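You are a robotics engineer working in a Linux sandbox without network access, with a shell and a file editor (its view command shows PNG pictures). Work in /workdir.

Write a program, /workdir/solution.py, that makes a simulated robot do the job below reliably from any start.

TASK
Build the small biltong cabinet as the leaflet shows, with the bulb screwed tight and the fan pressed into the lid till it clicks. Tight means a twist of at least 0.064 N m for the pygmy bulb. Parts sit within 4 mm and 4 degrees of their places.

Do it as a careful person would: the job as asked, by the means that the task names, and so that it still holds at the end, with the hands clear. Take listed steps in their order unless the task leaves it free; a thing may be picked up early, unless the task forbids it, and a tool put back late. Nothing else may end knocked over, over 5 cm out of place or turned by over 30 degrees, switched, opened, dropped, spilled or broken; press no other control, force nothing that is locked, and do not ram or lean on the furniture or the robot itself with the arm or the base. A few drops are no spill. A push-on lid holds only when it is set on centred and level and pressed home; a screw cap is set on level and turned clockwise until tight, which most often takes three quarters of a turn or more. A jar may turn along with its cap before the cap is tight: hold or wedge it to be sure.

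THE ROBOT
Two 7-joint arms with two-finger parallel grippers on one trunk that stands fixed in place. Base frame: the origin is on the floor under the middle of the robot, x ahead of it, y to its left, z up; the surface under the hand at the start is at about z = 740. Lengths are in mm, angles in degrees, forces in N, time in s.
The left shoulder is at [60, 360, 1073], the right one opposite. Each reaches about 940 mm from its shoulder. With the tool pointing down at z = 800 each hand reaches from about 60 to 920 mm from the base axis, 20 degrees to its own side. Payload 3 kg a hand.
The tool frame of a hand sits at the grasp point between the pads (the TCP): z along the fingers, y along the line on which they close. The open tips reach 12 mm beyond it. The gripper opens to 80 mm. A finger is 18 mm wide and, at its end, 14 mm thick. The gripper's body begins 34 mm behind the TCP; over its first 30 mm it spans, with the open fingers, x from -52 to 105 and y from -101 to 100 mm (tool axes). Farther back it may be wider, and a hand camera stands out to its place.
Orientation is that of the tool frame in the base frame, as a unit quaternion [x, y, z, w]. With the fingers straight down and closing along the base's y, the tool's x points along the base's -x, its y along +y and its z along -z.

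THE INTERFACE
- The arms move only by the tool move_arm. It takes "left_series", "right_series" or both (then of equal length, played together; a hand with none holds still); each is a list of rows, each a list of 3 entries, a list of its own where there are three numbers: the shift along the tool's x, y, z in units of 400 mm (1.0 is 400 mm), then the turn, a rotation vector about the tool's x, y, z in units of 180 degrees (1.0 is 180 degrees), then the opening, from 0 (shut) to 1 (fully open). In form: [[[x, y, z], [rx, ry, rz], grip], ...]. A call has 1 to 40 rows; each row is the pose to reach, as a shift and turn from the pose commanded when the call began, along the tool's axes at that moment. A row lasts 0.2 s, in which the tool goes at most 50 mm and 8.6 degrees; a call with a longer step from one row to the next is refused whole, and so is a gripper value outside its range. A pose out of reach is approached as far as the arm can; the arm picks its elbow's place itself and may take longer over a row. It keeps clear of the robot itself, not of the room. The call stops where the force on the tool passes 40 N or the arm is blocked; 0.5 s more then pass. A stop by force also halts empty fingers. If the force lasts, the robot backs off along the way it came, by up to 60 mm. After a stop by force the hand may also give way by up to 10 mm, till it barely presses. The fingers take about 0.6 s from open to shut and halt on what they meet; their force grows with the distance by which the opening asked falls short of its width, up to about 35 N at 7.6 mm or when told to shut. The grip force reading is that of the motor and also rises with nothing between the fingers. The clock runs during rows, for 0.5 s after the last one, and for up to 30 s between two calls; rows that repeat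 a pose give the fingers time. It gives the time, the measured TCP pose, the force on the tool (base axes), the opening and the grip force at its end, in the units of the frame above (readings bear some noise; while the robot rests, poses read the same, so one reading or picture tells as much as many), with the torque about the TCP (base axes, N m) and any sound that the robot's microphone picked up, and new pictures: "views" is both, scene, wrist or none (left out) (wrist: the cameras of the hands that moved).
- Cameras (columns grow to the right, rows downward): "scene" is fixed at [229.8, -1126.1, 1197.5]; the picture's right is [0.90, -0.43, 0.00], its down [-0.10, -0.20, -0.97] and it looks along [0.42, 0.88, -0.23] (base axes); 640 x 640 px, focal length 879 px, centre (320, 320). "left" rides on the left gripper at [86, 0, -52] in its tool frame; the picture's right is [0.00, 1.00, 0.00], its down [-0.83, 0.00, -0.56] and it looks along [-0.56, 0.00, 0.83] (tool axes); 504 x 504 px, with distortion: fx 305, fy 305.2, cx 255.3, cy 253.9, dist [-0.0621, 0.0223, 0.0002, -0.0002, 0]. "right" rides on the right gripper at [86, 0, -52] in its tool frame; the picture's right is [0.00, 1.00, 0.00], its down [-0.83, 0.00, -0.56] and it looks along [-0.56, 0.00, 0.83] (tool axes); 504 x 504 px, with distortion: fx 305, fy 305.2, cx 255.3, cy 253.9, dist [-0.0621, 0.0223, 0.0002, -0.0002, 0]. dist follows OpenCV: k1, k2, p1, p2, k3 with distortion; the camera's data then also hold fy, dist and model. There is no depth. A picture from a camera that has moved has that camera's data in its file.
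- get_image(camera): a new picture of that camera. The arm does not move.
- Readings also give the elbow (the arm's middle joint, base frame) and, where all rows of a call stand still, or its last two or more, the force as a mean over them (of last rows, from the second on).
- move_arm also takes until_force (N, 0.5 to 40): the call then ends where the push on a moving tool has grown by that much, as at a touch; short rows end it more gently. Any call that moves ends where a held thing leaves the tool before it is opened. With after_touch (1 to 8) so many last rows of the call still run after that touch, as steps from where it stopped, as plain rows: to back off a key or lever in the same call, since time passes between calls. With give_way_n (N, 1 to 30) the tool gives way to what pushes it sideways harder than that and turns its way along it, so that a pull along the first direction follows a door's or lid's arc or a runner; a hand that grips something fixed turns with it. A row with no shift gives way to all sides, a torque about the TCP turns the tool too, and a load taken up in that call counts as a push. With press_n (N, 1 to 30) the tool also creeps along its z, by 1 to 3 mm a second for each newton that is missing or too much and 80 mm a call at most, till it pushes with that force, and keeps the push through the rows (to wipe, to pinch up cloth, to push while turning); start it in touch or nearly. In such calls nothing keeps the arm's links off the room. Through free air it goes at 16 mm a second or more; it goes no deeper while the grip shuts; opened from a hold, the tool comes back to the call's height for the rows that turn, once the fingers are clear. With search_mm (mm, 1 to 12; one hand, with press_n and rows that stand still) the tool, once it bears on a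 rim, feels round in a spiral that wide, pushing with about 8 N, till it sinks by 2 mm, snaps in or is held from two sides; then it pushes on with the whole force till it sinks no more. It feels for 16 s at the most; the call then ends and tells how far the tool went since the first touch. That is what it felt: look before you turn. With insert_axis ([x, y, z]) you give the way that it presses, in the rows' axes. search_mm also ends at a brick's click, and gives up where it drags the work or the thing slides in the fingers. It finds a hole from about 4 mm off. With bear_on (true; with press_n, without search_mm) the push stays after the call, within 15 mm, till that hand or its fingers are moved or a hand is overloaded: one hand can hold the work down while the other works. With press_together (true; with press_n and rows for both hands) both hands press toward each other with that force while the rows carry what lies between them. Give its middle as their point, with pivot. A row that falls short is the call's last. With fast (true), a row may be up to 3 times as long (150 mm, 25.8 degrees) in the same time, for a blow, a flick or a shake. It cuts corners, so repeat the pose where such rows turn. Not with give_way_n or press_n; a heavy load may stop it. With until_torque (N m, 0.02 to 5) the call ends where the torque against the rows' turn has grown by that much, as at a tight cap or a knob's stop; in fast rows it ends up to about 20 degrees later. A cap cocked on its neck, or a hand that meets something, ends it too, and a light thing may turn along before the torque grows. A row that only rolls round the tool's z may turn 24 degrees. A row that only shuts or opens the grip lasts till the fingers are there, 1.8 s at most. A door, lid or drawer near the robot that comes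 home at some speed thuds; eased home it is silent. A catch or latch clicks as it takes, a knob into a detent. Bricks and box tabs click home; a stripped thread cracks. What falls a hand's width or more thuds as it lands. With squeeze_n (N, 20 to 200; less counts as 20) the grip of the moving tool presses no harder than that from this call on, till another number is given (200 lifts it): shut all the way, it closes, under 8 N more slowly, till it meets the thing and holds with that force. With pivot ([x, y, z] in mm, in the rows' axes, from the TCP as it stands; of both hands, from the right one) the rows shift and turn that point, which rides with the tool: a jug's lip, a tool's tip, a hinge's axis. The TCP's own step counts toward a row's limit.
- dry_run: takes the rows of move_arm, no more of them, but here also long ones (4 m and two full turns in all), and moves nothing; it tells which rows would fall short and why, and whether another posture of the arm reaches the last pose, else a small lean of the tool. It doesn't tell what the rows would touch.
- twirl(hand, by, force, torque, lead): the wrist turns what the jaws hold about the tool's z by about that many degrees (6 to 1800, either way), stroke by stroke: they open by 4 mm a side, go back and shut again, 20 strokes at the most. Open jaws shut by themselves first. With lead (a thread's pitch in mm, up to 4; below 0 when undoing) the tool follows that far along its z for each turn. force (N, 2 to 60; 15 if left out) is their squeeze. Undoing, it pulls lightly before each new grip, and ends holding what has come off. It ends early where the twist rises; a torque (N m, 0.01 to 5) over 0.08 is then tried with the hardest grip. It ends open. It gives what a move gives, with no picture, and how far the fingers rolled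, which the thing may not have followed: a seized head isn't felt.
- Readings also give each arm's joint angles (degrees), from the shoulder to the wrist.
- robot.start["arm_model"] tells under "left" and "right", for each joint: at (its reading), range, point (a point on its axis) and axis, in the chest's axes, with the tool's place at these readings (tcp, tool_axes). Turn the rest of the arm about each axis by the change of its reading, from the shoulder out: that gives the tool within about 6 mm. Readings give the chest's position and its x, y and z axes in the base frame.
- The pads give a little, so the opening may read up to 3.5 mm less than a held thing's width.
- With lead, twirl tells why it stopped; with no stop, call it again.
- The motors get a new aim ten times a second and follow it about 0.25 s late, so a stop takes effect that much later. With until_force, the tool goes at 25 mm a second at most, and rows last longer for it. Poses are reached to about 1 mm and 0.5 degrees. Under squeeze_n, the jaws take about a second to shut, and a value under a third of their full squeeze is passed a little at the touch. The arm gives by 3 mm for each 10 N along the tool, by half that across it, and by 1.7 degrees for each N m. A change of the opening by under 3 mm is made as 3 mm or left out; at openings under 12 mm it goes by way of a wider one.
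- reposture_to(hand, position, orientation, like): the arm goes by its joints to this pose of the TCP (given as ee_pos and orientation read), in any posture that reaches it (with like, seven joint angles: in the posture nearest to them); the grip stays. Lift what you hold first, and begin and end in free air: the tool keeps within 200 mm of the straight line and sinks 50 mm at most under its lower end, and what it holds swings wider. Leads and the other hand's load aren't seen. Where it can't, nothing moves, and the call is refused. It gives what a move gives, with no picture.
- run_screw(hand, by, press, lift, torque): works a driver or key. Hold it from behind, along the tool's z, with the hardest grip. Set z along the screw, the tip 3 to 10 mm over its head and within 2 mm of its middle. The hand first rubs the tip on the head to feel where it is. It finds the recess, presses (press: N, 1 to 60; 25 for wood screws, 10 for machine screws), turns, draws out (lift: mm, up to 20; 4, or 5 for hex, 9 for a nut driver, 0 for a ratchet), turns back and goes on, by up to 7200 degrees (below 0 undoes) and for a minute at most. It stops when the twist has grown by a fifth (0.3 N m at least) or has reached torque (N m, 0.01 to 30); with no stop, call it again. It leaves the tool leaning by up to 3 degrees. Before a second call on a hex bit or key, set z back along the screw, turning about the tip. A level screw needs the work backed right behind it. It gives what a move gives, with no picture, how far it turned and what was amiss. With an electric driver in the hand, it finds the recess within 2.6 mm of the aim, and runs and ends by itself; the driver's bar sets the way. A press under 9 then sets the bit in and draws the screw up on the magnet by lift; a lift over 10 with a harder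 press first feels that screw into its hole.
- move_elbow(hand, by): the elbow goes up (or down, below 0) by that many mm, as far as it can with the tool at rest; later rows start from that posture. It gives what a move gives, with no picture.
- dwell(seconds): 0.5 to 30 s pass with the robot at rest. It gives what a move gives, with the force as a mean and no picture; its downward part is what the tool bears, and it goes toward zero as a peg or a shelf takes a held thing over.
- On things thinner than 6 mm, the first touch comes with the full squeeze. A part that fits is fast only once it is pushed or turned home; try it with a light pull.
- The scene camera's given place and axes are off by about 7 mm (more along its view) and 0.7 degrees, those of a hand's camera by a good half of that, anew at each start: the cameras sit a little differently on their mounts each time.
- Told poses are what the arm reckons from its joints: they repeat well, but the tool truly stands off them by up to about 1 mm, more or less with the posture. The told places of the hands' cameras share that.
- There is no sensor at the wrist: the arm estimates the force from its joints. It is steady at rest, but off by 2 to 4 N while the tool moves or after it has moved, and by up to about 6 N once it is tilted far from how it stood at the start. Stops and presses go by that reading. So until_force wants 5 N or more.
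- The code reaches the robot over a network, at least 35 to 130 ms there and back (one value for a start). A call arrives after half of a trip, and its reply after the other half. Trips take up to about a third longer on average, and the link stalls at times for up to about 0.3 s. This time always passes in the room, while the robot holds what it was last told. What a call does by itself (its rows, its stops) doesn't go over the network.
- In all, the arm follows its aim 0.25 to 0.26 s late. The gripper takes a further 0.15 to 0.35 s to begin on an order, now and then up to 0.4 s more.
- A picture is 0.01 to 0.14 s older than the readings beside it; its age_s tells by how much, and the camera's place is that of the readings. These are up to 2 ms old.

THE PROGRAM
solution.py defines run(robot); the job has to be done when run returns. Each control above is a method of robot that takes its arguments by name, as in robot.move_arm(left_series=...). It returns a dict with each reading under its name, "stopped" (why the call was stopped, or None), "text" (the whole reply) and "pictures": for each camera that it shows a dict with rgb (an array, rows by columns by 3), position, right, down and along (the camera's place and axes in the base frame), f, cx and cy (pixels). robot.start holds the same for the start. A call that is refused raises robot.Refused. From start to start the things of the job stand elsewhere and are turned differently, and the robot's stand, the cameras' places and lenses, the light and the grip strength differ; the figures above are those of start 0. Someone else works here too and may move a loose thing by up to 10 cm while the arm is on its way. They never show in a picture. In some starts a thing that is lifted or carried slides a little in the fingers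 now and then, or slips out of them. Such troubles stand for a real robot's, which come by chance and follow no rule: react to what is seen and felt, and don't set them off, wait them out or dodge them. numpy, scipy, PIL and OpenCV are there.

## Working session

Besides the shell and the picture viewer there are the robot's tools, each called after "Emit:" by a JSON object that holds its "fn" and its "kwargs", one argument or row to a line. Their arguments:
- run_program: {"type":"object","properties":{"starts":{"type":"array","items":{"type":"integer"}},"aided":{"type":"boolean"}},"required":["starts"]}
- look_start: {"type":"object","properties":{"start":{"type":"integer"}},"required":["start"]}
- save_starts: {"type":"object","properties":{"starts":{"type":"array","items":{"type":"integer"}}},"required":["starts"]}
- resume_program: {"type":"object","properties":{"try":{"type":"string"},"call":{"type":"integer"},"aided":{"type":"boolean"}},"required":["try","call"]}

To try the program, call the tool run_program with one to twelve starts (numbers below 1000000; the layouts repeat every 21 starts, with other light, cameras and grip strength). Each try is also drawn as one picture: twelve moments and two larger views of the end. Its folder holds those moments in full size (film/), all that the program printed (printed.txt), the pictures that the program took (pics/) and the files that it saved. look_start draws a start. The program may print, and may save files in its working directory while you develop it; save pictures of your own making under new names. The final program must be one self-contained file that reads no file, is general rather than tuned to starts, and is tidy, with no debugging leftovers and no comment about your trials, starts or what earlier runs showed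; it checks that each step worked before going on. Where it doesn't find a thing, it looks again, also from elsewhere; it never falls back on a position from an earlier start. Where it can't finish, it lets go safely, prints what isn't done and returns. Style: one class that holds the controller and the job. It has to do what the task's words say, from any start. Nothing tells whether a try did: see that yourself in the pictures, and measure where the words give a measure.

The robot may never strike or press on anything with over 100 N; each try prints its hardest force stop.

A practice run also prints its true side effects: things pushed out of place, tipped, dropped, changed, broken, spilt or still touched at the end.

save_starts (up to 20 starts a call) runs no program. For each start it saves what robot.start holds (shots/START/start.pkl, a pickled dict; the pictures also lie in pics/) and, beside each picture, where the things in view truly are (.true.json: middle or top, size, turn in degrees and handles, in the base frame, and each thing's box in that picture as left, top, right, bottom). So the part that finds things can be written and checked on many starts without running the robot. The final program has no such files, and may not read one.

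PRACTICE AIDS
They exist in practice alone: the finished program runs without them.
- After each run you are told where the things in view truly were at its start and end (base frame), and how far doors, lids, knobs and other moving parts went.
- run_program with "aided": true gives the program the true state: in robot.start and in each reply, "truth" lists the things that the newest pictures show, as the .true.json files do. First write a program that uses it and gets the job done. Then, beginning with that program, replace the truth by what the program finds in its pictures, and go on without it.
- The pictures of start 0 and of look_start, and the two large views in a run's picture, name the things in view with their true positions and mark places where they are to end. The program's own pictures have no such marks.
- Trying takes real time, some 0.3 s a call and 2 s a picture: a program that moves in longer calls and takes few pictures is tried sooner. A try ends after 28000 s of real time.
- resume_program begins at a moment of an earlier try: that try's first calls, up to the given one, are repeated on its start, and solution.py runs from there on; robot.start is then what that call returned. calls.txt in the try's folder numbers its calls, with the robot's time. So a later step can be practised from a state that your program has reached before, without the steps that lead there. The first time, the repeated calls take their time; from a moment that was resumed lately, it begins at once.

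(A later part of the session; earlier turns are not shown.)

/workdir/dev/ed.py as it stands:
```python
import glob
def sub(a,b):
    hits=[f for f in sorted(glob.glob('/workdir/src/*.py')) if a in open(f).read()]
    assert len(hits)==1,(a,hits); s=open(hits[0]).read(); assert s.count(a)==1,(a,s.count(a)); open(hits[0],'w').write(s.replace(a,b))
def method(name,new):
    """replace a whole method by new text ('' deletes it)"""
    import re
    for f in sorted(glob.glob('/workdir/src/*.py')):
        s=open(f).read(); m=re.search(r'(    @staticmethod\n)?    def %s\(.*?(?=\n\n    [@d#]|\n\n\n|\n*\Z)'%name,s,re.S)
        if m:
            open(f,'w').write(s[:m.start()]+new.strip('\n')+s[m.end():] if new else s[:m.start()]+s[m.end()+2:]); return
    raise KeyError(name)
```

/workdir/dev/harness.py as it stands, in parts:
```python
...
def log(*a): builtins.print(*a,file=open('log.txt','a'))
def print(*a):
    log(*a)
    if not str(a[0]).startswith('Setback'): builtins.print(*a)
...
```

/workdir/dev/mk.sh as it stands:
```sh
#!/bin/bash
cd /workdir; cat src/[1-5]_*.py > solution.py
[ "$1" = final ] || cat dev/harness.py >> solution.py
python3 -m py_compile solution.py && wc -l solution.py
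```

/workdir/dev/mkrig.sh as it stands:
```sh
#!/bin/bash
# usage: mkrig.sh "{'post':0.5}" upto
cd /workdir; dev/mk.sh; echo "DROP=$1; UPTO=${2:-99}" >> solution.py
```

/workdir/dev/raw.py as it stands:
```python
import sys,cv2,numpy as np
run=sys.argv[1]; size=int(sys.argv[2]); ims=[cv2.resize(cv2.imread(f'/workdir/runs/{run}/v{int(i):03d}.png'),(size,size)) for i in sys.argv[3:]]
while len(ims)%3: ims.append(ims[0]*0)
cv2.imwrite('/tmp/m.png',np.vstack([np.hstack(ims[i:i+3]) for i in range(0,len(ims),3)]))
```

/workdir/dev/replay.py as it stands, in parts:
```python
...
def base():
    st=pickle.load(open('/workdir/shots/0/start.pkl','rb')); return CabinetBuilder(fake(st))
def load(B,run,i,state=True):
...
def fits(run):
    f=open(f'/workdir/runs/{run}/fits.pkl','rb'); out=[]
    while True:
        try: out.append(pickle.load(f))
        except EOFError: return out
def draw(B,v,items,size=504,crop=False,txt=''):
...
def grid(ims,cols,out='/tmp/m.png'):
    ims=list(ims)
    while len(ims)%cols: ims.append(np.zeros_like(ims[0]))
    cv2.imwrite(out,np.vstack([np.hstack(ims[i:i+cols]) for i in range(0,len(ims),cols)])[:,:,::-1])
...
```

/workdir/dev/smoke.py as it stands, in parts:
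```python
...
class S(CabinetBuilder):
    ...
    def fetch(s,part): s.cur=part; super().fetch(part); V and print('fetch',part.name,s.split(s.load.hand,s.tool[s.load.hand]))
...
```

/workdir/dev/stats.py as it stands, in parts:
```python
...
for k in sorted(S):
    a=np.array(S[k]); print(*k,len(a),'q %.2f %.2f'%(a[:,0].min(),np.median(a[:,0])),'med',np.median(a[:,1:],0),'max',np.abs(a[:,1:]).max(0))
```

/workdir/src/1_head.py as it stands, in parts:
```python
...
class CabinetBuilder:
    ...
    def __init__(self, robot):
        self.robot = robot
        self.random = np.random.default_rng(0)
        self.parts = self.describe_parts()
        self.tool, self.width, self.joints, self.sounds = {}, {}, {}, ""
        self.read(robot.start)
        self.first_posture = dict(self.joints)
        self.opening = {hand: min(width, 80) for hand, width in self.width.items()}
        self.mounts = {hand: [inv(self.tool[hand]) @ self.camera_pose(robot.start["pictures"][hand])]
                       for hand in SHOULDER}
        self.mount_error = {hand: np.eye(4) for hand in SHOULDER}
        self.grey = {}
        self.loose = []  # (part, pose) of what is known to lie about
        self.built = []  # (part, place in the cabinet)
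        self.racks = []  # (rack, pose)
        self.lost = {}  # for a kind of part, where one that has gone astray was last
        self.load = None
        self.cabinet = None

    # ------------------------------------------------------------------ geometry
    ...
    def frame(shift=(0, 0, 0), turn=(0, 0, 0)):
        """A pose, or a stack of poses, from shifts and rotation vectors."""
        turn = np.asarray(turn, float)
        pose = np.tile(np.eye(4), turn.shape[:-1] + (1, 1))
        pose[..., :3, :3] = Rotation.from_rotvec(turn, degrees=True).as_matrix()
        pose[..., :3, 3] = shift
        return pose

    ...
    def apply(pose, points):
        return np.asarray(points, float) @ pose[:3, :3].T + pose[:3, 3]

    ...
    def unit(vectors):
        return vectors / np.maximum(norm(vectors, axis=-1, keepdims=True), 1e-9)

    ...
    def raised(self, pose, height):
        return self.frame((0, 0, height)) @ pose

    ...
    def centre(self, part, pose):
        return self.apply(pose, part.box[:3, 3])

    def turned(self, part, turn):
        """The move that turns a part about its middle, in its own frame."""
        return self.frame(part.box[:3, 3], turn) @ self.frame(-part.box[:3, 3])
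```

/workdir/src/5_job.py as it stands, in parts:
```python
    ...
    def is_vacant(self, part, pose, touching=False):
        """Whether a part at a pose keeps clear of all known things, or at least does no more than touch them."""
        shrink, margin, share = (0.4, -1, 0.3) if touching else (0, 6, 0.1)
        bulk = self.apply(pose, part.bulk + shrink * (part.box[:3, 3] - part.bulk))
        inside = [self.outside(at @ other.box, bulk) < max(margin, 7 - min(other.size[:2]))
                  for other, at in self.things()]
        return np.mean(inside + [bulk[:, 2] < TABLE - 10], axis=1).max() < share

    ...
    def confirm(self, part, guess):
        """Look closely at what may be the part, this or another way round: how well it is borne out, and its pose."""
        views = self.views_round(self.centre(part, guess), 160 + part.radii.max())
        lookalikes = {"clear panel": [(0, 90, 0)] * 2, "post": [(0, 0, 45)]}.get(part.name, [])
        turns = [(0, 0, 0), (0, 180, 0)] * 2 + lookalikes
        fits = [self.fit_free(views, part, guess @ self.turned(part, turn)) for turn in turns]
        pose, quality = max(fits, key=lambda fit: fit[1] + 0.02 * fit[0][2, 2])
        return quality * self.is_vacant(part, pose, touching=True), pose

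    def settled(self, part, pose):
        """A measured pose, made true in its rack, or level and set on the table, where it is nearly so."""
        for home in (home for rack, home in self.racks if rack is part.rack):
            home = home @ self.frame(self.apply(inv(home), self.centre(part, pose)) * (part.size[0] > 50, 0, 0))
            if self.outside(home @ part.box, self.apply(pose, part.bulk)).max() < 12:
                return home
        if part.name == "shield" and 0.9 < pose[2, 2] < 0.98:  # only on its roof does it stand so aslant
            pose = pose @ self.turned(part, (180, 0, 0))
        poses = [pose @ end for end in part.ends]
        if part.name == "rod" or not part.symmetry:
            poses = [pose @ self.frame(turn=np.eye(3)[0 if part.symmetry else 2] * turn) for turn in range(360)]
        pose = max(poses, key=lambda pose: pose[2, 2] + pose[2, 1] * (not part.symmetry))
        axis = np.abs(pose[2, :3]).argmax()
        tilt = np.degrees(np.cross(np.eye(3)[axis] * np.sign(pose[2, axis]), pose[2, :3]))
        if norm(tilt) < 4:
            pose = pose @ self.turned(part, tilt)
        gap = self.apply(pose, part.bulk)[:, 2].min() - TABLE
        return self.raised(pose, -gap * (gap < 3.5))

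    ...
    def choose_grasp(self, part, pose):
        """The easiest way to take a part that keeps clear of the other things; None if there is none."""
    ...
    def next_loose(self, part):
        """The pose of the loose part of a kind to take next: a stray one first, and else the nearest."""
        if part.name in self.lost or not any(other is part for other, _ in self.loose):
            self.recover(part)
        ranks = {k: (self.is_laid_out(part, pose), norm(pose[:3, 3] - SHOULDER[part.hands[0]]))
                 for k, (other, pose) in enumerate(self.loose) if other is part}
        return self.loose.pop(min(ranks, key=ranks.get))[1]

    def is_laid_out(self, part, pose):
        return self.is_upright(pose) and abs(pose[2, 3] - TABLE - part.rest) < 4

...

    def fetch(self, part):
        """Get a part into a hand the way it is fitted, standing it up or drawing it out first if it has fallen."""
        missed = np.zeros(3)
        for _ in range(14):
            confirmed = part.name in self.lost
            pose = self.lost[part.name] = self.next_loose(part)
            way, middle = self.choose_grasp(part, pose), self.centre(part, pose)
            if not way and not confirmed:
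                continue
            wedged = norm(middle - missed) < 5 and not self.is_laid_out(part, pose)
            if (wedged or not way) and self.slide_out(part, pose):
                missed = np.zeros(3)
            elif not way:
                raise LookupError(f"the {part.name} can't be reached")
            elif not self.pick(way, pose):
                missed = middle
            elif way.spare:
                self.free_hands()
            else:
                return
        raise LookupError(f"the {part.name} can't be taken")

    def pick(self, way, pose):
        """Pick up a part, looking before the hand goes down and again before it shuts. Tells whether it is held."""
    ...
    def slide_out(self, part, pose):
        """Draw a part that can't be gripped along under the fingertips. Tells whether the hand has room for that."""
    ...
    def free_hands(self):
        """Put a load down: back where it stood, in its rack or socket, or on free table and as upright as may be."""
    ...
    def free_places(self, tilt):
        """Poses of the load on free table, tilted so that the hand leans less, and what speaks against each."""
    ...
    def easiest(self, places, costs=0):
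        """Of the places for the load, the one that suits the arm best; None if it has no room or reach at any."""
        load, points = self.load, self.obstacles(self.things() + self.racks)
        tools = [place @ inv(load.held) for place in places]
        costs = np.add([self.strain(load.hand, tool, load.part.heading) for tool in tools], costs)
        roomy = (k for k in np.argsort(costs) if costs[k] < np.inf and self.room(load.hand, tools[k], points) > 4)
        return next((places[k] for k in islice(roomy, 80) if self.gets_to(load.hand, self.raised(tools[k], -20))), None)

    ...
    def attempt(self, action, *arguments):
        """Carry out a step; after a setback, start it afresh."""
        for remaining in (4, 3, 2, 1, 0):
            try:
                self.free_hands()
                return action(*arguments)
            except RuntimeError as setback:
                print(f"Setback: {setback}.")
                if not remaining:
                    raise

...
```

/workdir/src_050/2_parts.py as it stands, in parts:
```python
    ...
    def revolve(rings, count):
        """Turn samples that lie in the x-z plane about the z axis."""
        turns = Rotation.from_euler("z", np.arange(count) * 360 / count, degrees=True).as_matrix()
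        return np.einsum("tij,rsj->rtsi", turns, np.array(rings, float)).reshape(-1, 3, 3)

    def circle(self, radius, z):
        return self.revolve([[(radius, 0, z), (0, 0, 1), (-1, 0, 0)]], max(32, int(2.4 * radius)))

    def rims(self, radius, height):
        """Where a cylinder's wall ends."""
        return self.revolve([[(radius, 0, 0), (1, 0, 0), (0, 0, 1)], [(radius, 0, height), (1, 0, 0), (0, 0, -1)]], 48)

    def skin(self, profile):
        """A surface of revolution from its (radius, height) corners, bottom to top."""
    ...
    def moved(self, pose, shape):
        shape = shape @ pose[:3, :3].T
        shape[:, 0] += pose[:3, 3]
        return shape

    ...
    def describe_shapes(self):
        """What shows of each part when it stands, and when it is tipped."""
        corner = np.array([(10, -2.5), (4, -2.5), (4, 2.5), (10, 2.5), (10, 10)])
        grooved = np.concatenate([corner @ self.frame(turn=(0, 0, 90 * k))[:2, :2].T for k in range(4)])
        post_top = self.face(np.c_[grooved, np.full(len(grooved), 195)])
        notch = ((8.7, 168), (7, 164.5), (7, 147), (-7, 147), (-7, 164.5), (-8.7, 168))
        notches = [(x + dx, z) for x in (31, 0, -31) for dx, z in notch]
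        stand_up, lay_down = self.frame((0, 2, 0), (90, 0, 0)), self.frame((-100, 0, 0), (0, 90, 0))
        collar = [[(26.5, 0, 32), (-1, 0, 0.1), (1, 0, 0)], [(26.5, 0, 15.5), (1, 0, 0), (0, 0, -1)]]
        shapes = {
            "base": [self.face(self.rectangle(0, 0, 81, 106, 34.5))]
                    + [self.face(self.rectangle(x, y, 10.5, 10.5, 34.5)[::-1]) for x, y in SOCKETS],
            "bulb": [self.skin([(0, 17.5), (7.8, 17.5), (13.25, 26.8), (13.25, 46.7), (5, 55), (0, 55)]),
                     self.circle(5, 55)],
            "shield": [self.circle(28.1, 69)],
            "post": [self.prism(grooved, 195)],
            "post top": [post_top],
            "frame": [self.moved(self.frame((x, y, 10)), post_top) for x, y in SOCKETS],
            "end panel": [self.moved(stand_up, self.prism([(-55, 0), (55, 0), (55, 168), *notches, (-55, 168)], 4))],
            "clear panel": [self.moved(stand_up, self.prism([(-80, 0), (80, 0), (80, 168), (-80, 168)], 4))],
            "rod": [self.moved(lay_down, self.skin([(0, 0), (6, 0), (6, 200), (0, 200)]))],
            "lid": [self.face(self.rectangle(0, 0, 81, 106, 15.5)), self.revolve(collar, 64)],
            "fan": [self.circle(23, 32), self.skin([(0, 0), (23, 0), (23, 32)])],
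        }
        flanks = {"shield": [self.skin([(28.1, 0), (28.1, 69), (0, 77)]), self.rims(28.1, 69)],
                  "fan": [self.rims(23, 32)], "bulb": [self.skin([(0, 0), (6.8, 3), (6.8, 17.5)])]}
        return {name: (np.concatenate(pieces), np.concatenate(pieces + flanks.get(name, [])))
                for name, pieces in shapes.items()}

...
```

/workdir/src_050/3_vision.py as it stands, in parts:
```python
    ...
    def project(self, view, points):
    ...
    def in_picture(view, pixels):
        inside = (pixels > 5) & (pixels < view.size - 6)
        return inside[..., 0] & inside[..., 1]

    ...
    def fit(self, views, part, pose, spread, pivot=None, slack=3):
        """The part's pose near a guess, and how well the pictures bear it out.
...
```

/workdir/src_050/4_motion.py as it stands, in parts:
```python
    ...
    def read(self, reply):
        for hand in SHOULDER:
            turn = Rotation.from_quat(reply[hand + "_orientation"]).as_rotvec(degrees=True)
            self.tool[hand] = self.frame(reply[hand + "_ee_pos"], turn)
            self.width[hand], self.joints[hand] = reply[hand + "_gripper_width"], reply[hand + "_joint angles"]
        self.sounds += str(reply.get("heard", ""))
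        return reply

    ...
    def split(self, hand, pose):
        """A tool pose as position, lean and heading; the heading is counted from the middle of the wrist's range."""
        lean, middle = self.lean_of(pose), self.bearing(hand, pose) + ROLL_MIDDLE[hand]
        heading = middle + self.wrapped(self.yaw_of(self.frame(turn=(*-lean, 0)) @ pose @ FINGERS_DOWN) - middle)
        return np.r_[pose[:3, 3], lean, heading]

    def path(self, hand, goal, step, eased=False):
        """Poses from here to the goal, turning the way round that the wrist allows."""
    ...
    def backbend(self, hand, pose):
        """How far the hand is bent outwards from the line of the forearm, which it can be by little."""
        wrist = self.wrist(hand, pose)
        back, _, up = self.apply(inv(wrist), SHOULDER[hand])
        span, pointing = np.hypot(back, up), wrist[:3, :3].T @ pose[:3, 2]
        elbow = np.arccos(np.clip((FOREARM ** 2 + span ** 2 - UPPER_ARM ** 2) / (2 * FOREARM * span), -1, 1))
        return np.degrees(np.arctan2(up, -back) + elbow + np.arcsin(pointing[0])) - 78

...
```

```bash
cd /workdir && python3 dev/drops.py 051 330; for d in runs/051_start*; do grep -B1 -E "FELL (end|clear) panel.*scene" $d/log.txt | grep STOP | sed -E "s/.*tool (\[[^]]*\]).*/\1/" | xargs echo $(basename $d); done
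```

```text
## 051_start130    [767] REPOSTURE [-75.1, -15.3, 54.6, 133.3, -163.6, -32.9, 88.8] ->
   clear_site 150 : Gr3/c2 put([,560,-150,,756]|0)3 FELL z804  v35c([,597,-111,,755]|1)0.84T Gr0/c0 put([,560,-150,,756]|0)0
   post : Gl0/c13 REALSLIP FELL z810  v55c([693,310,832]|0)0.72T Gl0/c0
   end panel : Gl0/c20 f499 FELL z969  v69c([645,462,762]|76)0.82T nograsp STOP stopped in row 34 (left hand): the force on the t drag v75c([590,454,742]|90)0.73T nograsp drag v81c([548,502,742]|90)0.63T nograsp drag v87c([540,502,742]|90)0.61T nograsp drag v93c([541,498,742]|90)0.61T Gl90/c72 SQUARE put([620,460,824]|0)0
   end panel : Gl0/c21 f556 FELL z958  v107c([642,278,818]|23)0.56T nograsp drag v113c([642,295,812]|32)0.57T nograsp drag v119c([620,360,742]|90)0.64T nograsp drag v125c([559,448,742]|90)0.60T nograsp drag v131c([546,500,742]|90)0.59T Gl90/c91 !the hand doesn't get there. !the hand doesn't get there. v137c([546,500,742]|90)0.60T Gl90/c91 !the
## 051_start131 Stopped, as no clear panel is to be seen. Not done: clear panel, clear
   clear_site 150 : Gr3/c3 pick failed v35c([711,,86,755]|1)0.75T Gr3/c6 put([,560,-150,,756]|0)3
   end panel : Gl0/c20 f344 FELL z826  v63c([743,377,744]|88)0.29F v66c([661,376,824]|0)0.58T Gl0/c9
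   end panel : Gl0/c21 f373 FELL z825  v79c([741,375,743]|90)0.28F v82c([660,376,824]|0)0.55T Gl0/c9
   clear panel : Gl0/c21 f576 FELL z981 
## 051_start132 Stopped, as no end panel is to be seen. Not done: end panel, clear pan
   clear_site 150 : Gr12/c20 pick failed v35c([817,,34,755]|1)0.82T Gr36/c40 put([,560,-150,,756]|0)36 FELL z780  v43c([770,,18,755]|0)0.82T Gr6/c13 put([,560,-150,,756]|0)6
   post : Gl0/c15 pick failed Gl0/c13
   end panel : Gl0/c20 f334 SQUARE put([620,460,824]|0)0 FELL z780  v71c([556,402,742]|90)0.64T nograsp drag v77c([553,488,741]|90)0.64T nograsp drag v83c([545,500,741]|90)0.62T Gl90/c81 SQUARE put([620,460,824]|0)0 SQUARE put([620,460,824]|0)0
   end panel : Gl0/c21 f558 FELL z957  v103c([,618,,,21,1038]|93)0.09F v116c([754,559,736]|91)0.39F
## 051_start133 Stopped, as END OF TEST. Not done: rod, rod, rod, lid, fan.
   end panel : Gl0/c20 f389 FELL z824  v54c([723,374,773]|90)0.66T nograsp drag v60c([620,422,741]|90)0.72T nograsp drag v66c([533,503,741]|90)0.64T nograsp drag v72c([544,497,742]|90)0.58T nograsp drag v78c([539,497,742]|90)0.58T nograsp drag v84c([547,502,741]|90)0.59T nograsp drag v90c([546,503,742]|90)0.59T nograsp drag v96c([545,500,742]|
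   end panel : Gl0/c21 f452 FELL z824  v116c([568,376,742]|90)0.57T nograsp STOP stopped in row 13 (left hand): the force on the t drag v122c([549,489,741]|90)0.57T Gl87/c95 SQUARE put([620,460,824]|0)0
   clear panel : Gl7/c38 f488 FELL z824  v141c([692,619,770]|75)0.59T nograsp drag v147c([593,494,758]|87)0.54T nograsp drag v153c([567,461,741]|90)0.49T nograsp drag v159c([547,503,740]|90)0.53T nograsp drag v165c([543,501,742]|90)0.51T Gl90/c77 SQUARE put([620,460,824]|0)0
## 051_start134 Stopped, as END OF TEST. Not done: rod, rod, rod, lid, fan.
   shield : Gr42/c31 pick failed v38c([923,,39,775]|1)0.94T nograsp drag v44c([871,,56,775]|3)0.87T Gl33/c25
   post : Gl0/c3 pick failed Gl0/c0
   end panel : Gl0/c21 f495 FELL z957  v74c([718,419,773]|80)0.70T nograsp drag v80c([611,432,745]|87)0.67T nograsp drag v86c([564,449,741]|90)0.61T nograsp drag v92c([546,494,741]|90)0.55T nograsp drag v98c([541,503,742]|90)0.57T Gl90/c78 SQUARE put([620,460,824]|0)0
   clear panel : Gl0/c21 f431 FELL z823  v112c([712,408,771]|72)0.62T nograsp drag v118c([579,437,741]|90)0.49T nograsp drag v124c([544,499,741]|90)0.55T Gl90/c81 SQUARE put([620,460,824]|0)1
## 051_start135 Stopped, as no end panel is to be seen. Not done: end panel, clear pan
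   post : Gl0/c16 pick failed Gl0/c13
   end panel : Gl0/c20 f419 FELL z956  v56c([713,309,763]|89)0.69T nograsp drag v62c([613,391,741]|90)0.71T nograsp drag v68c([537,513,741]|90)0.64T nograsp drag v74c([543,499,742]|90)0.58T Gl90/c73 SQUARE put([620,460,824]|0)0
   end panel : Gl0/c21 f544 FELL z956  v88c([755,562,737]|89)0.36F v107c([756,555,741]|84)0.37F
## 051_start136    [382] t=825 jaws 80 -> 79.9 [568.9 -28.7 800.8]
   place_base () : Gl0/c0 pick failed v18c([735,157,756]|0)0.80T Gl0/c0 put([598,160,757]|0)0
   shield : Gr45/c42 FELL z780  v57c([827,,70,768]|88)0.72T Gl10/c96R put([,575,-240,,783]|24)56 REALSLIP FELL z808  v64c([734,,91,769]|89)0.72T Gr10/c88R put([575,-30,783]|24)56 v72c([562,-31,781]|23)0.86T Gr10/c134R !there is no room for the shield. !there is no room for the shield. !there is no room for the shield. !there is no room for 
## 051_start137 Stopped, as END OF TEST. Not done: rod, rod, rod, lid, fan.
   calibrate left : !the pictures of the base disagree.
   post : Gl0/c2 pick failed Gl0/c0 REALSLIP FELL z810  v61c([741,307,837]|0)0.65T Gl0/c0
   end panel : Gl0/c21 f378 FELL z825  v77c([569,375,741]|90)0.52T nograsp drag v83c([543,499,741]|90)0.49F v89c([750,-86,991]|66)0.10F v105c([763,553,734]|82)0.25F v108c([,923,-151,,778]|84)0.09F Gl90/c80 SQUARE put([620,460,824]|0)0
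   clear panel : Gl7/c37 f348 FELL z825  v126c([590,359,759]|86)0.55T nograsp drag v132c([570,429,741]|90)0.45F v138c([564,446,733]|92)0.18F v146c([574,434,733]|84)0.46T Gl90/c173 SQUARE put([620,460,824]|0)1 SQUARE put([620,460,824]|0)21
051_start130 [635.8, 267.8, 1114.0] [598.3, 289.2, 1103.2]
051_start131 [660.1, 359.7, 1075.3] [659.7, 358.9, 1049.0] [572.5, 295.9, 1126.5]
051_start132 [631.3, 421.0, 952.4] [587.9, 281.2, 1102.7]
051_start133 [660.6, 359.6, 1102.3] [659.9, 360.8, 1102.0] [660.4, 419.0, 1102.6]
051_start134 [623.0, 317.7, 1102.2] [659.6, 419.4, 1103.6]
051_start135 [652.7, 326.7, 1100.9] [592.8, 281.8, 1100.9]
051_start136
051_start137 [659.2, 360.8, 1050.0] [655.0, 442.3, 970.1]
```

```bash
cd /workdir && grep -A60 "install shield" runs/051_start136/log.txt | grep -vE "search_fallen|FELL|see_load" | sed -n 4,30p | cut -c1-175 | sed 's/  */ /g'; echo ======; grep -B7 -A12 -m1 "doesn't get there" runs/051_start130/log.txt | grep -v search_fallen | cut -c1-170 | sed 's/  */ /g'; echo =====; grep -B2 -A3 -m1 "disagree" runs/051_start137/log.txt | cut -c1-150| sed 's/  */ /g'
```

```text
 v51 close_in shield q0.70 at [882.7 6.4 741.4] d [-0. -0.2 1.4] [-0. -0. -0.] 
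 [222] t=526 jaws 0 -> 56.0 [882.6 7.3 803.5]
 [225] t=530 STOP stopped in row 13 (right hand): the held thing left the tool; the commanded pose is now the measured one [751.6, 78.0, 843.0] 37.0 
 [229] t=534 jaws 80 -> 80.0 [751.6 78. 843.2]
Setback: the shield slipped out of the fingers.
 v57 confirm ([827,,70,768]|88) q 0.62 0.71 0.63 0.72 True ([827,,70,768]|93) 
 grasp shield left [ 805.9 66.9 771.9 1.2 -9.9 -172.8] cost 96 over -20 dry 11 REGRIP [ 0. 3.9 55.7] [-80. 0.]
 v58 close_in shield q0.65 at [860.5 74.6 768.2] d [-0.5 -0.5 0.2] [-0. 0. 0.5] 
 [273] t=614 jaws 0 -> 55.7 [806.2 67. 772.6]
 lower_to shield ([,575,-240,,783]|24) tool [ 580. -241. 804. -10. -55. -10.]
 [277] t=622 STOP stopped in row 5 (left hand): the held thing left the tool; the commanded pose is now the measured one [806.3, 67.1, 853.5] 38.1 
 [281] t=626 jaws 80 -> 79.6 [806.4 67.3 853.6]
Setback: the shield slipped out of the fingers.
 v64 confirm ([734,,91,769]|89) q 0.64 0.72 0.64 0.72 True ([734,,91,768]|92) 
 grasp shield right [712.5 89. 771.9 1.1 -9.9 186.2] cost 88 over -29 dry 13 REGRIP [ 0. 3.9 55.7] [-80. 0.]
 v65 close_in shield q0.67 at [768.6 94.3 768.4] d [0.5 0.6 0.4] [-0. 0. -0.5] 
 [315] t=701 jaws 0 -> 55.2 [711.5 88.7 771. ]
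 lower_to shield ([575,-30,783]|24) tool [580. -29. 804. 10. -55. 10.]
 [324] SHORT move_arm [579.9, -27.7, 856.5] [93.6, 60.7, -59.2, 134.1, -3.5, -33.0, 64.6] 
 [325] SHORT move_arm [580.1, -28.7, 851.3] [93.7, 61.6, -58.9, 133.9, -2.9, -32.9, 65.3] 
 [326] SHORT move_arm [580.1, -28.6, 848.1] [93.4, 61.6, -58.6, 133.6, -3.2, -32.5, 65.2] 
 [328] SHORT move_arm [579.3, -29.5, 847.9] [94.0, 62.5, -59.6, 133.8, -4.8, -32.7, 67.4] 
 [331] SHORT move_arm [578.1, -29.7, 837.6] [91.3, 60.5, -53.9, 133.2, 5.2, -32.7, 56.8] 
 [332] SHORT move_arm [577.4, -30.1, 823.7] [94.6, 67.6, -59.3, 132.4, -4.9, -33.0, 71.8] 
 sink to -10.0 F7: 20.0 False [-1. 10.9] [4.8, -0.1, -2.9]
 [334] SHORT move_arm [577.0, -30.3, 806.8] [95.0, 71.4, -59.4, 131.1, -5.5, -33.1, 76.1] 
 sink to -10.0 F12: 3.1 False [-0.9 4.4] [3.2, -0.2, -1.8]
======
 [688] REPOSTURE [-70.1, -15.7, 40.0, 130.3, 11.2, 62.4, -90.3] -> [-10.2, -27.8, -18.2, 148.6, -9.9, 58.3, -21.1]
 v131 confirm ([546,500,742]|90) q 0.59 0.37 0.59 0.37 True ([546,500,742]|90) 
 grasp end panel left [485. 482.9 742. 44.7 -78.1 -60.2] cost 91 over -370 dry 3
 [713] SHORT move_arm [446.3, 460.9, 931.1] [-81.0, -5.9, 83.6, 173.7, -147.3, 81.0, 91.2] 
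 [714] SHORT move_arm [446.1, 460.6, 929.8] [-83.5, -4.9, 85.7, 173.7, -147.8, 81.8, 90.7] 
 [715] SHORT move_arm [446.2, 460.2, 929.9] [-83.4, -5.0, 85.7, 173.7, -147.8, 81.7, 90.7] 
Setback: the hand doesn't get there.
 [718] SHORT move_arm [446.1, 460.7, 1020.9] [-74.4, -16.4, 55.1, 133.8, -163.8, -32.8, 90.2] 
 [719] SHORT move_arm [445.3, 460.9, 1019.2] [-74.4, -16.3, 55.0, 134.0, -163.8, -32.5, 90.1] 
 [721] SHORT move_arm [445.4, 461.4, 1023.0] [-74.2, -16.6, 54.5, 133.7, -163.6, -33.1, 89.8] 
 [722] SHORT move_arm [446.3, 464.3, 1021.3] [-74.7, -16.0, 54.9, 133.5, -164.0, -32.8, 89.8] 
 [723] SHORT move_arm [447.0, 466.3, 1020.3] [-74.9, -15.2, 54.7, 133.3, -164.0, -32.8, 89.4] 
Setback: the hand doesn't get there.
 [724] SHORT move_arm [447.0, 466.6, 1020.2] [-75.0, -15.3, 54.8, 133.3, -164.1, -32.8, 89.5] 
 [725] REPOSTURE [-75.0, -15.3, 54.8, 133.3, -164.1, -32.8, 89.5] -> [-10.1, -27.8, -18.2, 148.6, -10.0, 58.6, -20.9]
 v137 confirm ([546,500,742]|90) q 0.6 0.37 0.6 0.37 True ([546,500,741]|90) 
 grasp end panel left [485.1 483. 742. 44.7 -78.1 -60.2] cost 91 over -370 dry 4
 [755] SHORT move_arm [446.5, 461.1, 930.9] [-80.8, -5.7, 83.3, 173.6, -147.3, 81.0, 90.8] 
=====
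== [41] t=99 real=327 calibrate left J [-15 19 36] [ 15 -34 -20]
 v9 see_cabinet base q0.84 at [597. 160.3 739.1] d [-1. 0.3 -0.9] [-0. 0. -0.3] 
Setback: the pictures of the base disagree.
 v17 see_cabinet base q0.13 at [598.9 167.8 739.7] d [ 1.9 7.5 -0.3] [-0. 0. 2.9] 
 mount left [-2.39, 5.88, 6.65] [-0.55, 0.2, -0.24] cab [665.3 170.2 739.7] -0.58
== [75] t=145 real=361 place_base () J [-24 37 49] [ 15 -34 -20]
```

```bash
cd /workdir && grep -A90 "install shield" runs/051_start136/log.txt | grep -vE "search_fallen|FELL|see_load" | sed -n 31,48p | cut -c1-175 | sed 's/  */ /g'; python3 dev/raw.py 051_start136 400 70 71 72
```

```text
 [335] t=738 jaws 80 -> 80.0 [577. -30.3 806.8]
 [345] REPOSTURE [108.6, 17.3, -72.2, 109.0, 18.1, 66.5, 67.0] -> [15.1, -34.0, -20.5, 152.8, -13.0, 60.1, 4.6]
 v72 confirm ([562,-31,781]|23) q 0.86 0.58 0.86 0.58 True ([564,-29,780]|20) 
 grasp shield right [568.8 -28.4 801.5 7.3 -7.5 204.4] cost 134 over -221 dry 16 REGRIP [ 0.3 2. 14.5] [-147.7 26. ]
 v73 close_in shield q0.47 at [577.2 -26.2 814.4] d [ 0.4 1.8 -0. ] [ 0. -0. 0.] 
 [371] t=812 jaws 0 -> 55.9 [568.9 -28.3 801. ]
Setback: there is no room for the shield.
Setback: there is no room for the shield.
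Setback: there is no room for the shield.
Stopped, as there is no room for the shield. Not done: shield, post, post, post, post, end panel, end panel, clear panel, clear panel, rod, rod, rod, lid, fan.
Setback: there is no room for the shield.
 [382] t=825 jaws 80 -> 79.9 [568.9 -28.7 800.8]
```

View /tmp/m.png

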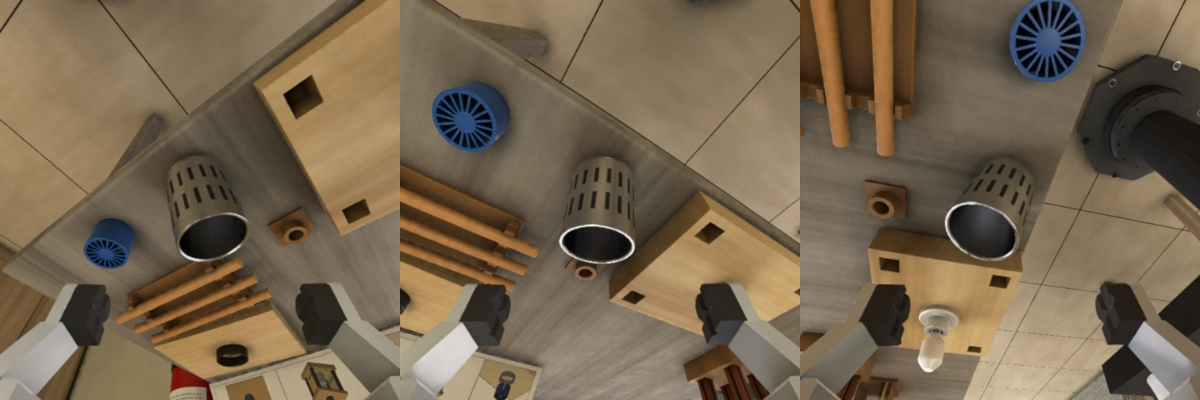

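```bash
cd /workdir/dev && cat > r6.py <<'E'
from replay import *
import warnings; warnings.simplefilter('ignore')
B=base(); run='051_start136'; p=B.parts['shield']
F=[f for f in fits(run) if f[0]==64 and f[1]=='fit_free']
V=[load(B,run,i) for i in (62,63,64)]
ims=[]
for f in F[:2]:
    P=f[-2]; print(P[:3,3].round(),P[:3,2].round(2),round(f[-1],2))
    ims+=[draw(B,v,[(p,P)],330,True) for v in V]
grid(ims,3)
E
python3 r6.py
```

```text
[700.  87. 767.] [0.99 0.11 0.03] 0.64
[768.  95. 769.] [-0.99 -0.11 -0.04] 0.72
```

View /tmp/m.png

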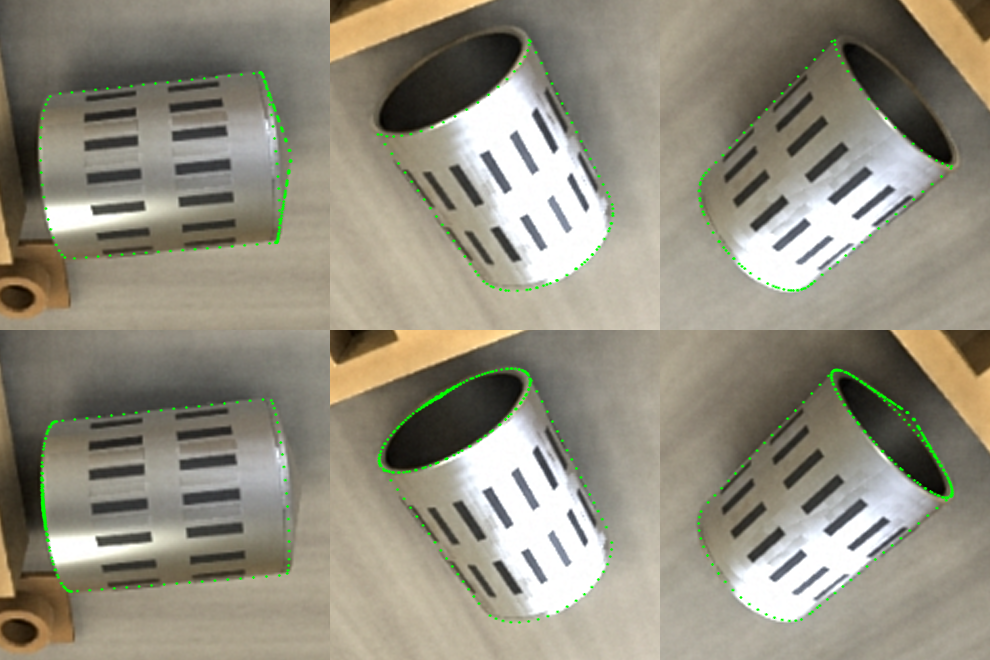

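```bash
cd /workdir/dev && cat > r7.py <<'E'
from replay import *
import os,re,warnings; warnings.simplefilter('ignore')
B=base(); p=B.parts['shield']; ims=[]
disc=B.revolve([[(r,0,0)]*3 for r in (4,10,16)],8)[:,0]
wall=B.revolve([[(28,0,z),(1,0,0),(0,0,0)] for z in (5,34,62)],24)
def bright(v,pts):
    u=B.project(v,pts); u=u[B.in_picture(v,u)].astype(int); return np.median(v.rgb[u[:,1],u[:,0]].mean(1)) if len(u) else np.nan
for d in sorted(glob.glob('/workdir/runs/0*_start*')):
    run=os.path.basename(d)
    if not os.path.exists(d+'/fits.pkl') or run<'026': continue
    ids=[int(m) for m in re.findall(r'v(\d+) confirm .* True',open(d+'/log.txt').read())]
    try: FF=[f for f in fits(run) if f[2]=='shield' and f[1]=='fit_free']
    except Exception: continue
    for i in ids:
        F=[f for f in FF if f[0]==i]
        if not F: continue
        P=max(F,key=lambda f:f[-1])[-2]
        for k in (i-2,i-1,i):
            try: v=load(B,run,k,False)
            except Exception: continue
            eye=B.apply(inv(P),v.camera[:3,3])
            W=wall[(B.unit(eye-wall[:,0])*wall[:,1]).sum(1)>0.3,0]
            for z,s in ((0,-1),(72,1)):
                f=s*B.unit(eye-(0,0,z))[2]
                if f>0.25 and len(W) and (abs(P[2,2])<0.97 or k==i):
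                    a,b=bright(v,B.apply(P,disc+(0,0,z))),bright(v,B.apply(P,W))
                    c=B.project(v,B.centre(p,P)); r=60*305/norm(eye-(0,0,35)); z_=110/2/r
                    im=cv2.warpAffine(v.rgb.astype(np.uint8),np.array([[z_,0,55-z_*c[0]],[0,z_,55-z_*c[1]]]),(110,110))
                    t=np.median(v.rgb.mean(2))
                    cv2.putText(im,'%.2f %.2f'%(a/b,a/t),(2,12),0,0.42,(255,0,0),1); ims.append((a/b,im))
ims.sort(key=lambda t:t[0]); print(len(ims)); S=[im for _,im in ims]; S=S if len(S)<=72 else [S[int(k)] for k in np.linspace(0,len(S)-1,72)]
grid(S,12)
E
python3 r7.py
```

```text
93
```

View /tmp/m.png

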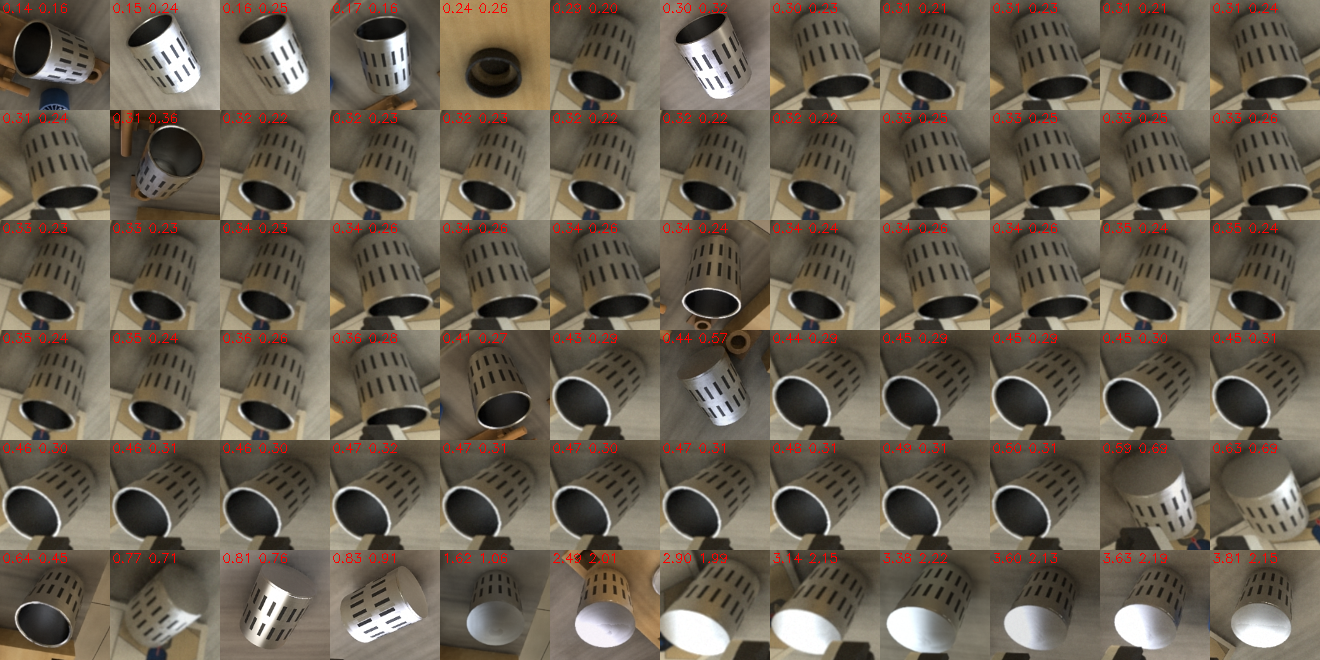

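```bash
cd /workdir/dev && cat > e4.py <<'E'
from ed import *
sub('''        flanks = {"shield": [self.skin([(28.1, 0), (28.1, 69), (0, 77)]), self.rims(28.1, 69)],
''','''        mouth = self.moved(self.frame(turn=(180, 0, 0)), self.circle(28.1, 0))
        flanks = {"shield": [self.skin([(28.1, 0), (28.1, 69), (0, 77)]), self.rims(28.1, 69), mouth],
''')
sub('''        pose, quality = max(fits, key=lambda fit: fit[1] + 0.02 * fit[0][2, 2])
        return quality * self.is_vacant(part, pose, touching=True), pose
''','''        pose, quality = max(fits, key=lambda fit: fit[1] + self.right_way_round(views, part, fit[0]))
        return quality * self.is_vacant(part, pose, touching=True), pose

    def right_way_round(self, views, part, pose):
        """What speaks for a pose, beside its outline: upright is likelier, and the shield's mouth looks dark."""
        merit, ends = 0.02 * pose[2, 2], ((0, -1), (72, 1)) if part.name == "shield" else ()
        for view, (height, outward) in product(views, ends):
            pixels = self.project(view, self.apply(pose, self.circle(10, height)[:, 0]))
            facing = outward * self.unit(self.apply(inv(pose), view.camera[:3, 3]) - (0, 0, height))[2]
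            if facing > 0.25 and self.in_picture(view, pixels).all():
                columns, rows = pixels.astype(int).T
                merit += outward * np.clip(np.median(view.rgb[rows, columns]) / np.median(view.rgb) - 0.5, -0.2, 0.2)
        return merit
''')
sub('''        if part.name == "shield" and 0.9 < pose[2, 2] < 0.98:  # only on its roof does it stand so aslant
            pose = pose @ self.turned(part, (180, 0, 0))
''','')
E
python3 e4.py; cat > r8.py <<'E'
from replay import *
import os,re,warnings; warnings.simplefilter('ignore')
B=base(); p=B.parts['shield']; seen=set()
for d in sorted(glob.glob('/workdir/runs/0*_start*')):
    run=os.path.basename(d)
    if not os.path.exists(d+'/fits.pkl') or run<'026': continue
    ids=[int(m) for m in re.findall(r'v(\d+) confirm .* True',open(d+'/log.txt').read())]
    try: FF=[f for f in fits(run) if f[2]=='shield' and f[1]=='fit_free']
    except Exception: continue
    for i in ids:
        F=[f for f in FF if f[0]==i]
        if not F: continue
        P=max(F,key=lambda f:f[-1])[-2]; key=(run,*(B.centre(p,P)/10).round())
        if key in seen: continue
        seen.add(key)
        try: V=[load(B,run,k) for k in (i-2,i-1,i)]
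        except Exception: continue
        B.views_round=lambda *a:V
        q,Q=B.confirm(p,F[0][3]); t=lambda P:round(np.degrees(np.arccos(P[2,2])))
        print(run[:3]+run[9:],i,'old %.2f'%max(f[-1] for f in F),t(P),'new %.2f'%q,t(Q),'FLIP' if P[:3,2]@Q[:3,2]<0 else '', 'vote %.2f'%B.right_way_round(V,p,Q),end=' | ')
print()
run='051_start136'; v=load(B,run,73); d=pickle.load(open(f'/workdir/runs/{run}/v072.pkl','rb'))
V=[load(B,run,k) for k in (70,71,72)]; B.views_round=lambda *a:V
P=B.settled(p,B.confirm(p,[f for f in fits(run) if f[0]==72][0][3])[1]); B.can_follow=lambda *a:True
w=B.choose_grasp(p,P); print(w.hand,B.split(w.hand,P@w.tool),w.cost,B.split('left',inv(w.held)))
B.load=w; B.tool[w.hand]=B.raised(P@w.tool,40)
for tilt in p.tilts:
    pl=B.easiest(*B.free_places(tilt)); print(tilt,pl is not None and (B.centre(p,pl),B.split(w.hand,pl@inv(w.held)),B.backbend(w.hand,pl@inv(w.held))))
E
python3 r8.py; grep -n "dry_run" ../runs/051_start136/calls.txt | tail -3 | cut -c1-150
```

```text
03263 43 old 0.65 118 new 0.69 118  vote 0.31 | 03268 43 old 0.71 89 new 0.69 90 FLIP vote 0.40 | 03270 52 old 0.69 89 new 0.57 91 FLIP vote 0.36 | 03365 72 old 0.76 0 new 0.76 0  vote 0.62 | 03367 42 old 0.85 1 new 0.85 1  vote 0.62 | 03472 42 old 0.87 1 new 0.87 1  vote 0.62 | 03776 34 old 0.73 4 new 0.00 175 FLIP vote 0.41 | 03776 55 old 0.84 1 new 0.84 1  vote 0.62 | 04076 9 old 0.83 1 new 0.83 1  vote 0.62 | 04076 15 old 0.77 0 new 0.77 0  vote 0.62 | 04176 9 old 0.80 1 new 0.80 1  vote 0.62 | 04176 15 old 0.74 89 new 0.59 91 FLIP vote 0.35 | 04176 21 old 0.86 18 new 0.66 162 FLIP vote 0.54 | 04276 6 old 0.86 18 new 0.63 162 FLIP vote 0.54 | 046100 38 old 0.62 91 new 0.55 89 FLIP vote 0.40 | 048100 6 old 0.60 90 new 0.60 90  vote 0.09 | 048100 14 old 0.82 0 new 0.82 0  vote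 0.62 | 050126 38 old 0.71 93 new 0.63 87 FLIP vote 0.20 | 050126 46 old 0.64 90 new 0.63 87  vote 0.32 | 050126 54 old 0.84 1 new 0.84 1  vote 0.62 | 051134 38 old 0.94 1 new 0.94 1  vote 0.62 | 051134 44 old 0.87 1 new 0.87 1  vote 0.62 | 051136 57 old 0.72 93 new 0.68 88 FLIP vote 0.40 | 051136 64 old 0.72 92 new 0.66 88 FLIP vote 0.20 | 051136 72 old 0.86 20 new 0.69 162 FLIP vote 0.44 | 
right [569.32 -28.95 801.04   8.02  -9.93 204.6 ] 135.49838502913587 [   0.35    1.97   14.54 -147.72   26.05 -100.  ]
0 False
12 False
24 False
90 (array([575. , -60. , 767.7]), array([555.04, -60.  , 769.7 ,   0.  , -60.  ,   0.  ]), np.float64(40.44483632377957))
378:378 818.0 s dry_run
379:379 819.7 s dry_run
380:380 819.8 s dry_run
```

```bash
cd /workdir/dev && cat > e5.py <<'E'
from ed import *
sub('''        pose, quality = max(fits, key=lambda fit: fit[1] + self.right_way_round(views, part, fit[0]))
        return quality * self.is_vacant(part, pose, touching=True), pose
''','''        pose, _ = max(fits, key=lambda fit: fit[1] + self.right_way_round(views, part, fit[0]))
        return max(quality for _, quality in fits) * self.is_vacant(part, pose, touching=True), pose
''')
E
python3 e5.py; cd ..; for d in runs/04*_start* runs/05*_start*; do grep -A3 -E "grasp (end|clear) panel left \[[^]]* 74[0-9]" $d/log.txt | grep -E "grasp|jaws 0|SHORT" | sed 's/  */ /g' | cut -c1-100 | awk -v r=$(basename $d) '/grasp/{if(l)print l; l=r" "$0; n=0; next} n==0{l=l" => "$2" "$3; n=1} END{if(l)print l}' | sed 's/grasp //; s/ panel left//; s/_start/:/; s/over.*dry [0-9]*//' ; done | uniq | head -30; sed -n 707,716p runs/051_start130/calls.txt | cut -c1-200
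```

```text
047:94  end [482.7 478.9 743. 5.9 -82.5 94.4] cost 93  => t=1039 jaws
049:116  end [482. 461.5 742.3 60.1 -67. -48.4] cost 84  => t=946 jaws
051:130  end [483.2 523.8 742. -55. -71.3 52.4] cost 72  => t=1095 jaws
051:130  end [485. 482.9 742. 44.7 -78.1 -60.2] cost 91  => SHORT move_arm
051:130  end [485.1 483. 742. 44.7 -78.1 -60.2] cost 91  => SHORT move_arm
051:132  end [481.4 496. 742. -16.2 -88.5 79.6] cost 81  => t=967 jaws
051:133  end [488.7 534.7 742. -61.5 -55.7 42.2] cost 79  => t=1295 jaws
051:133  end [487.4 473.1 742. 0.4 -86.5 90.2] cost 95  => SHORT move_arm
051:133  clear [467.3 499.3 742. -51.3 -73.9 55.2] cost 77  => t=2095 jaws
051:134  end [481.9 522.5 742. -48.6 -75.7 57.3] cost 78  => t=1182 jaws
051:134  clear [473.3 471.8 742. -24. -86.7 74.5] cost 81  => t=1504 jaws
051:135  end [485.8 525.8 742. -57.2 -69.5 50.5] cost 73  => t=965 jaws
051:137  end [479.5 507.5 742. -33.7 -83.5 68. ] cost 80  => t=1202 jaws
051:137  clear [495.4 443.7 742. 37.7 -81.7 -65.2] cost 173  => t=1643 jaws
707 1560.3 s get_image
708 1560.9 s dry_run
709 1562.7 s move_arm
710 1566.8 s move_arm
711 1568.2 s move_arm
712 1572.8 s move_arm
713 1574.2 s move_arm
714 1575.0 s move_arm
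715 1575.7 s move_arm
716 1577.3 s move_arm
```

```bash
cd /workdir/dev && cat > e6.py <<'E'
from ed import *
method('fetch','''    def fetch(self, part):
        """Get a part into a hand the way it is fitted, standing it up or drawing it out first if it has fallen."""
        for _ in range(16):
            confirmed = part.name in self.lost
            pose = self.lost[part.name] = self.next_loose(part)
            way, middle = self.choose_grasp(part, pose), self.centre(part, pose)
            if not way and not confirmed:
                continue
            wedged = norm(middle - self.missed) < 5 and not self.is_laid_out(part, pose)
            self.missed = np.zeros(3)
            if (wedged or not way) and self.slide_out(part, pose):
                continue
            if not way:
                raise LookupError(f"the {part.name} can't be reached")
            self.missed = middle
            if self.pick(way, pose):
                self.missed = np.zeros(3)
                if not way.spare:
                    return
                self.free_hands()
        raise LookupError(f"the {part.name} can't be taken")
''')
sub('''        self.load = None
        self.cabinet = None
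''','''        self.missed = np.zeros(3)  # where the last grasp failed
        self.load = None
        self.cabinet = None
''')
sub("for remaining in (4, 3, 2, 1, 0):","for remaining in reversed(range(7)):")
E
python3 e6.py; python3 smoke.py q 0 2>&1 | tail -2; cd ..; awk 'length>120' src/*.py; dev/mkrig.sh "{'shield':0.9,'bulb':0.4,'fan':0.3,'base':0.2,'post':0.25}" 7
```

```text
The cabinet is built.
0 397 3326 84 over 2 roll 138 7s base:l-9/0/c0 fan:r29/0/c0 shield:r205/42/c27 rod:r90/0/c76 rod:r90/0/c73 lid:r195/21/c11 fan:r20/0/c0
1855 solution.py
```

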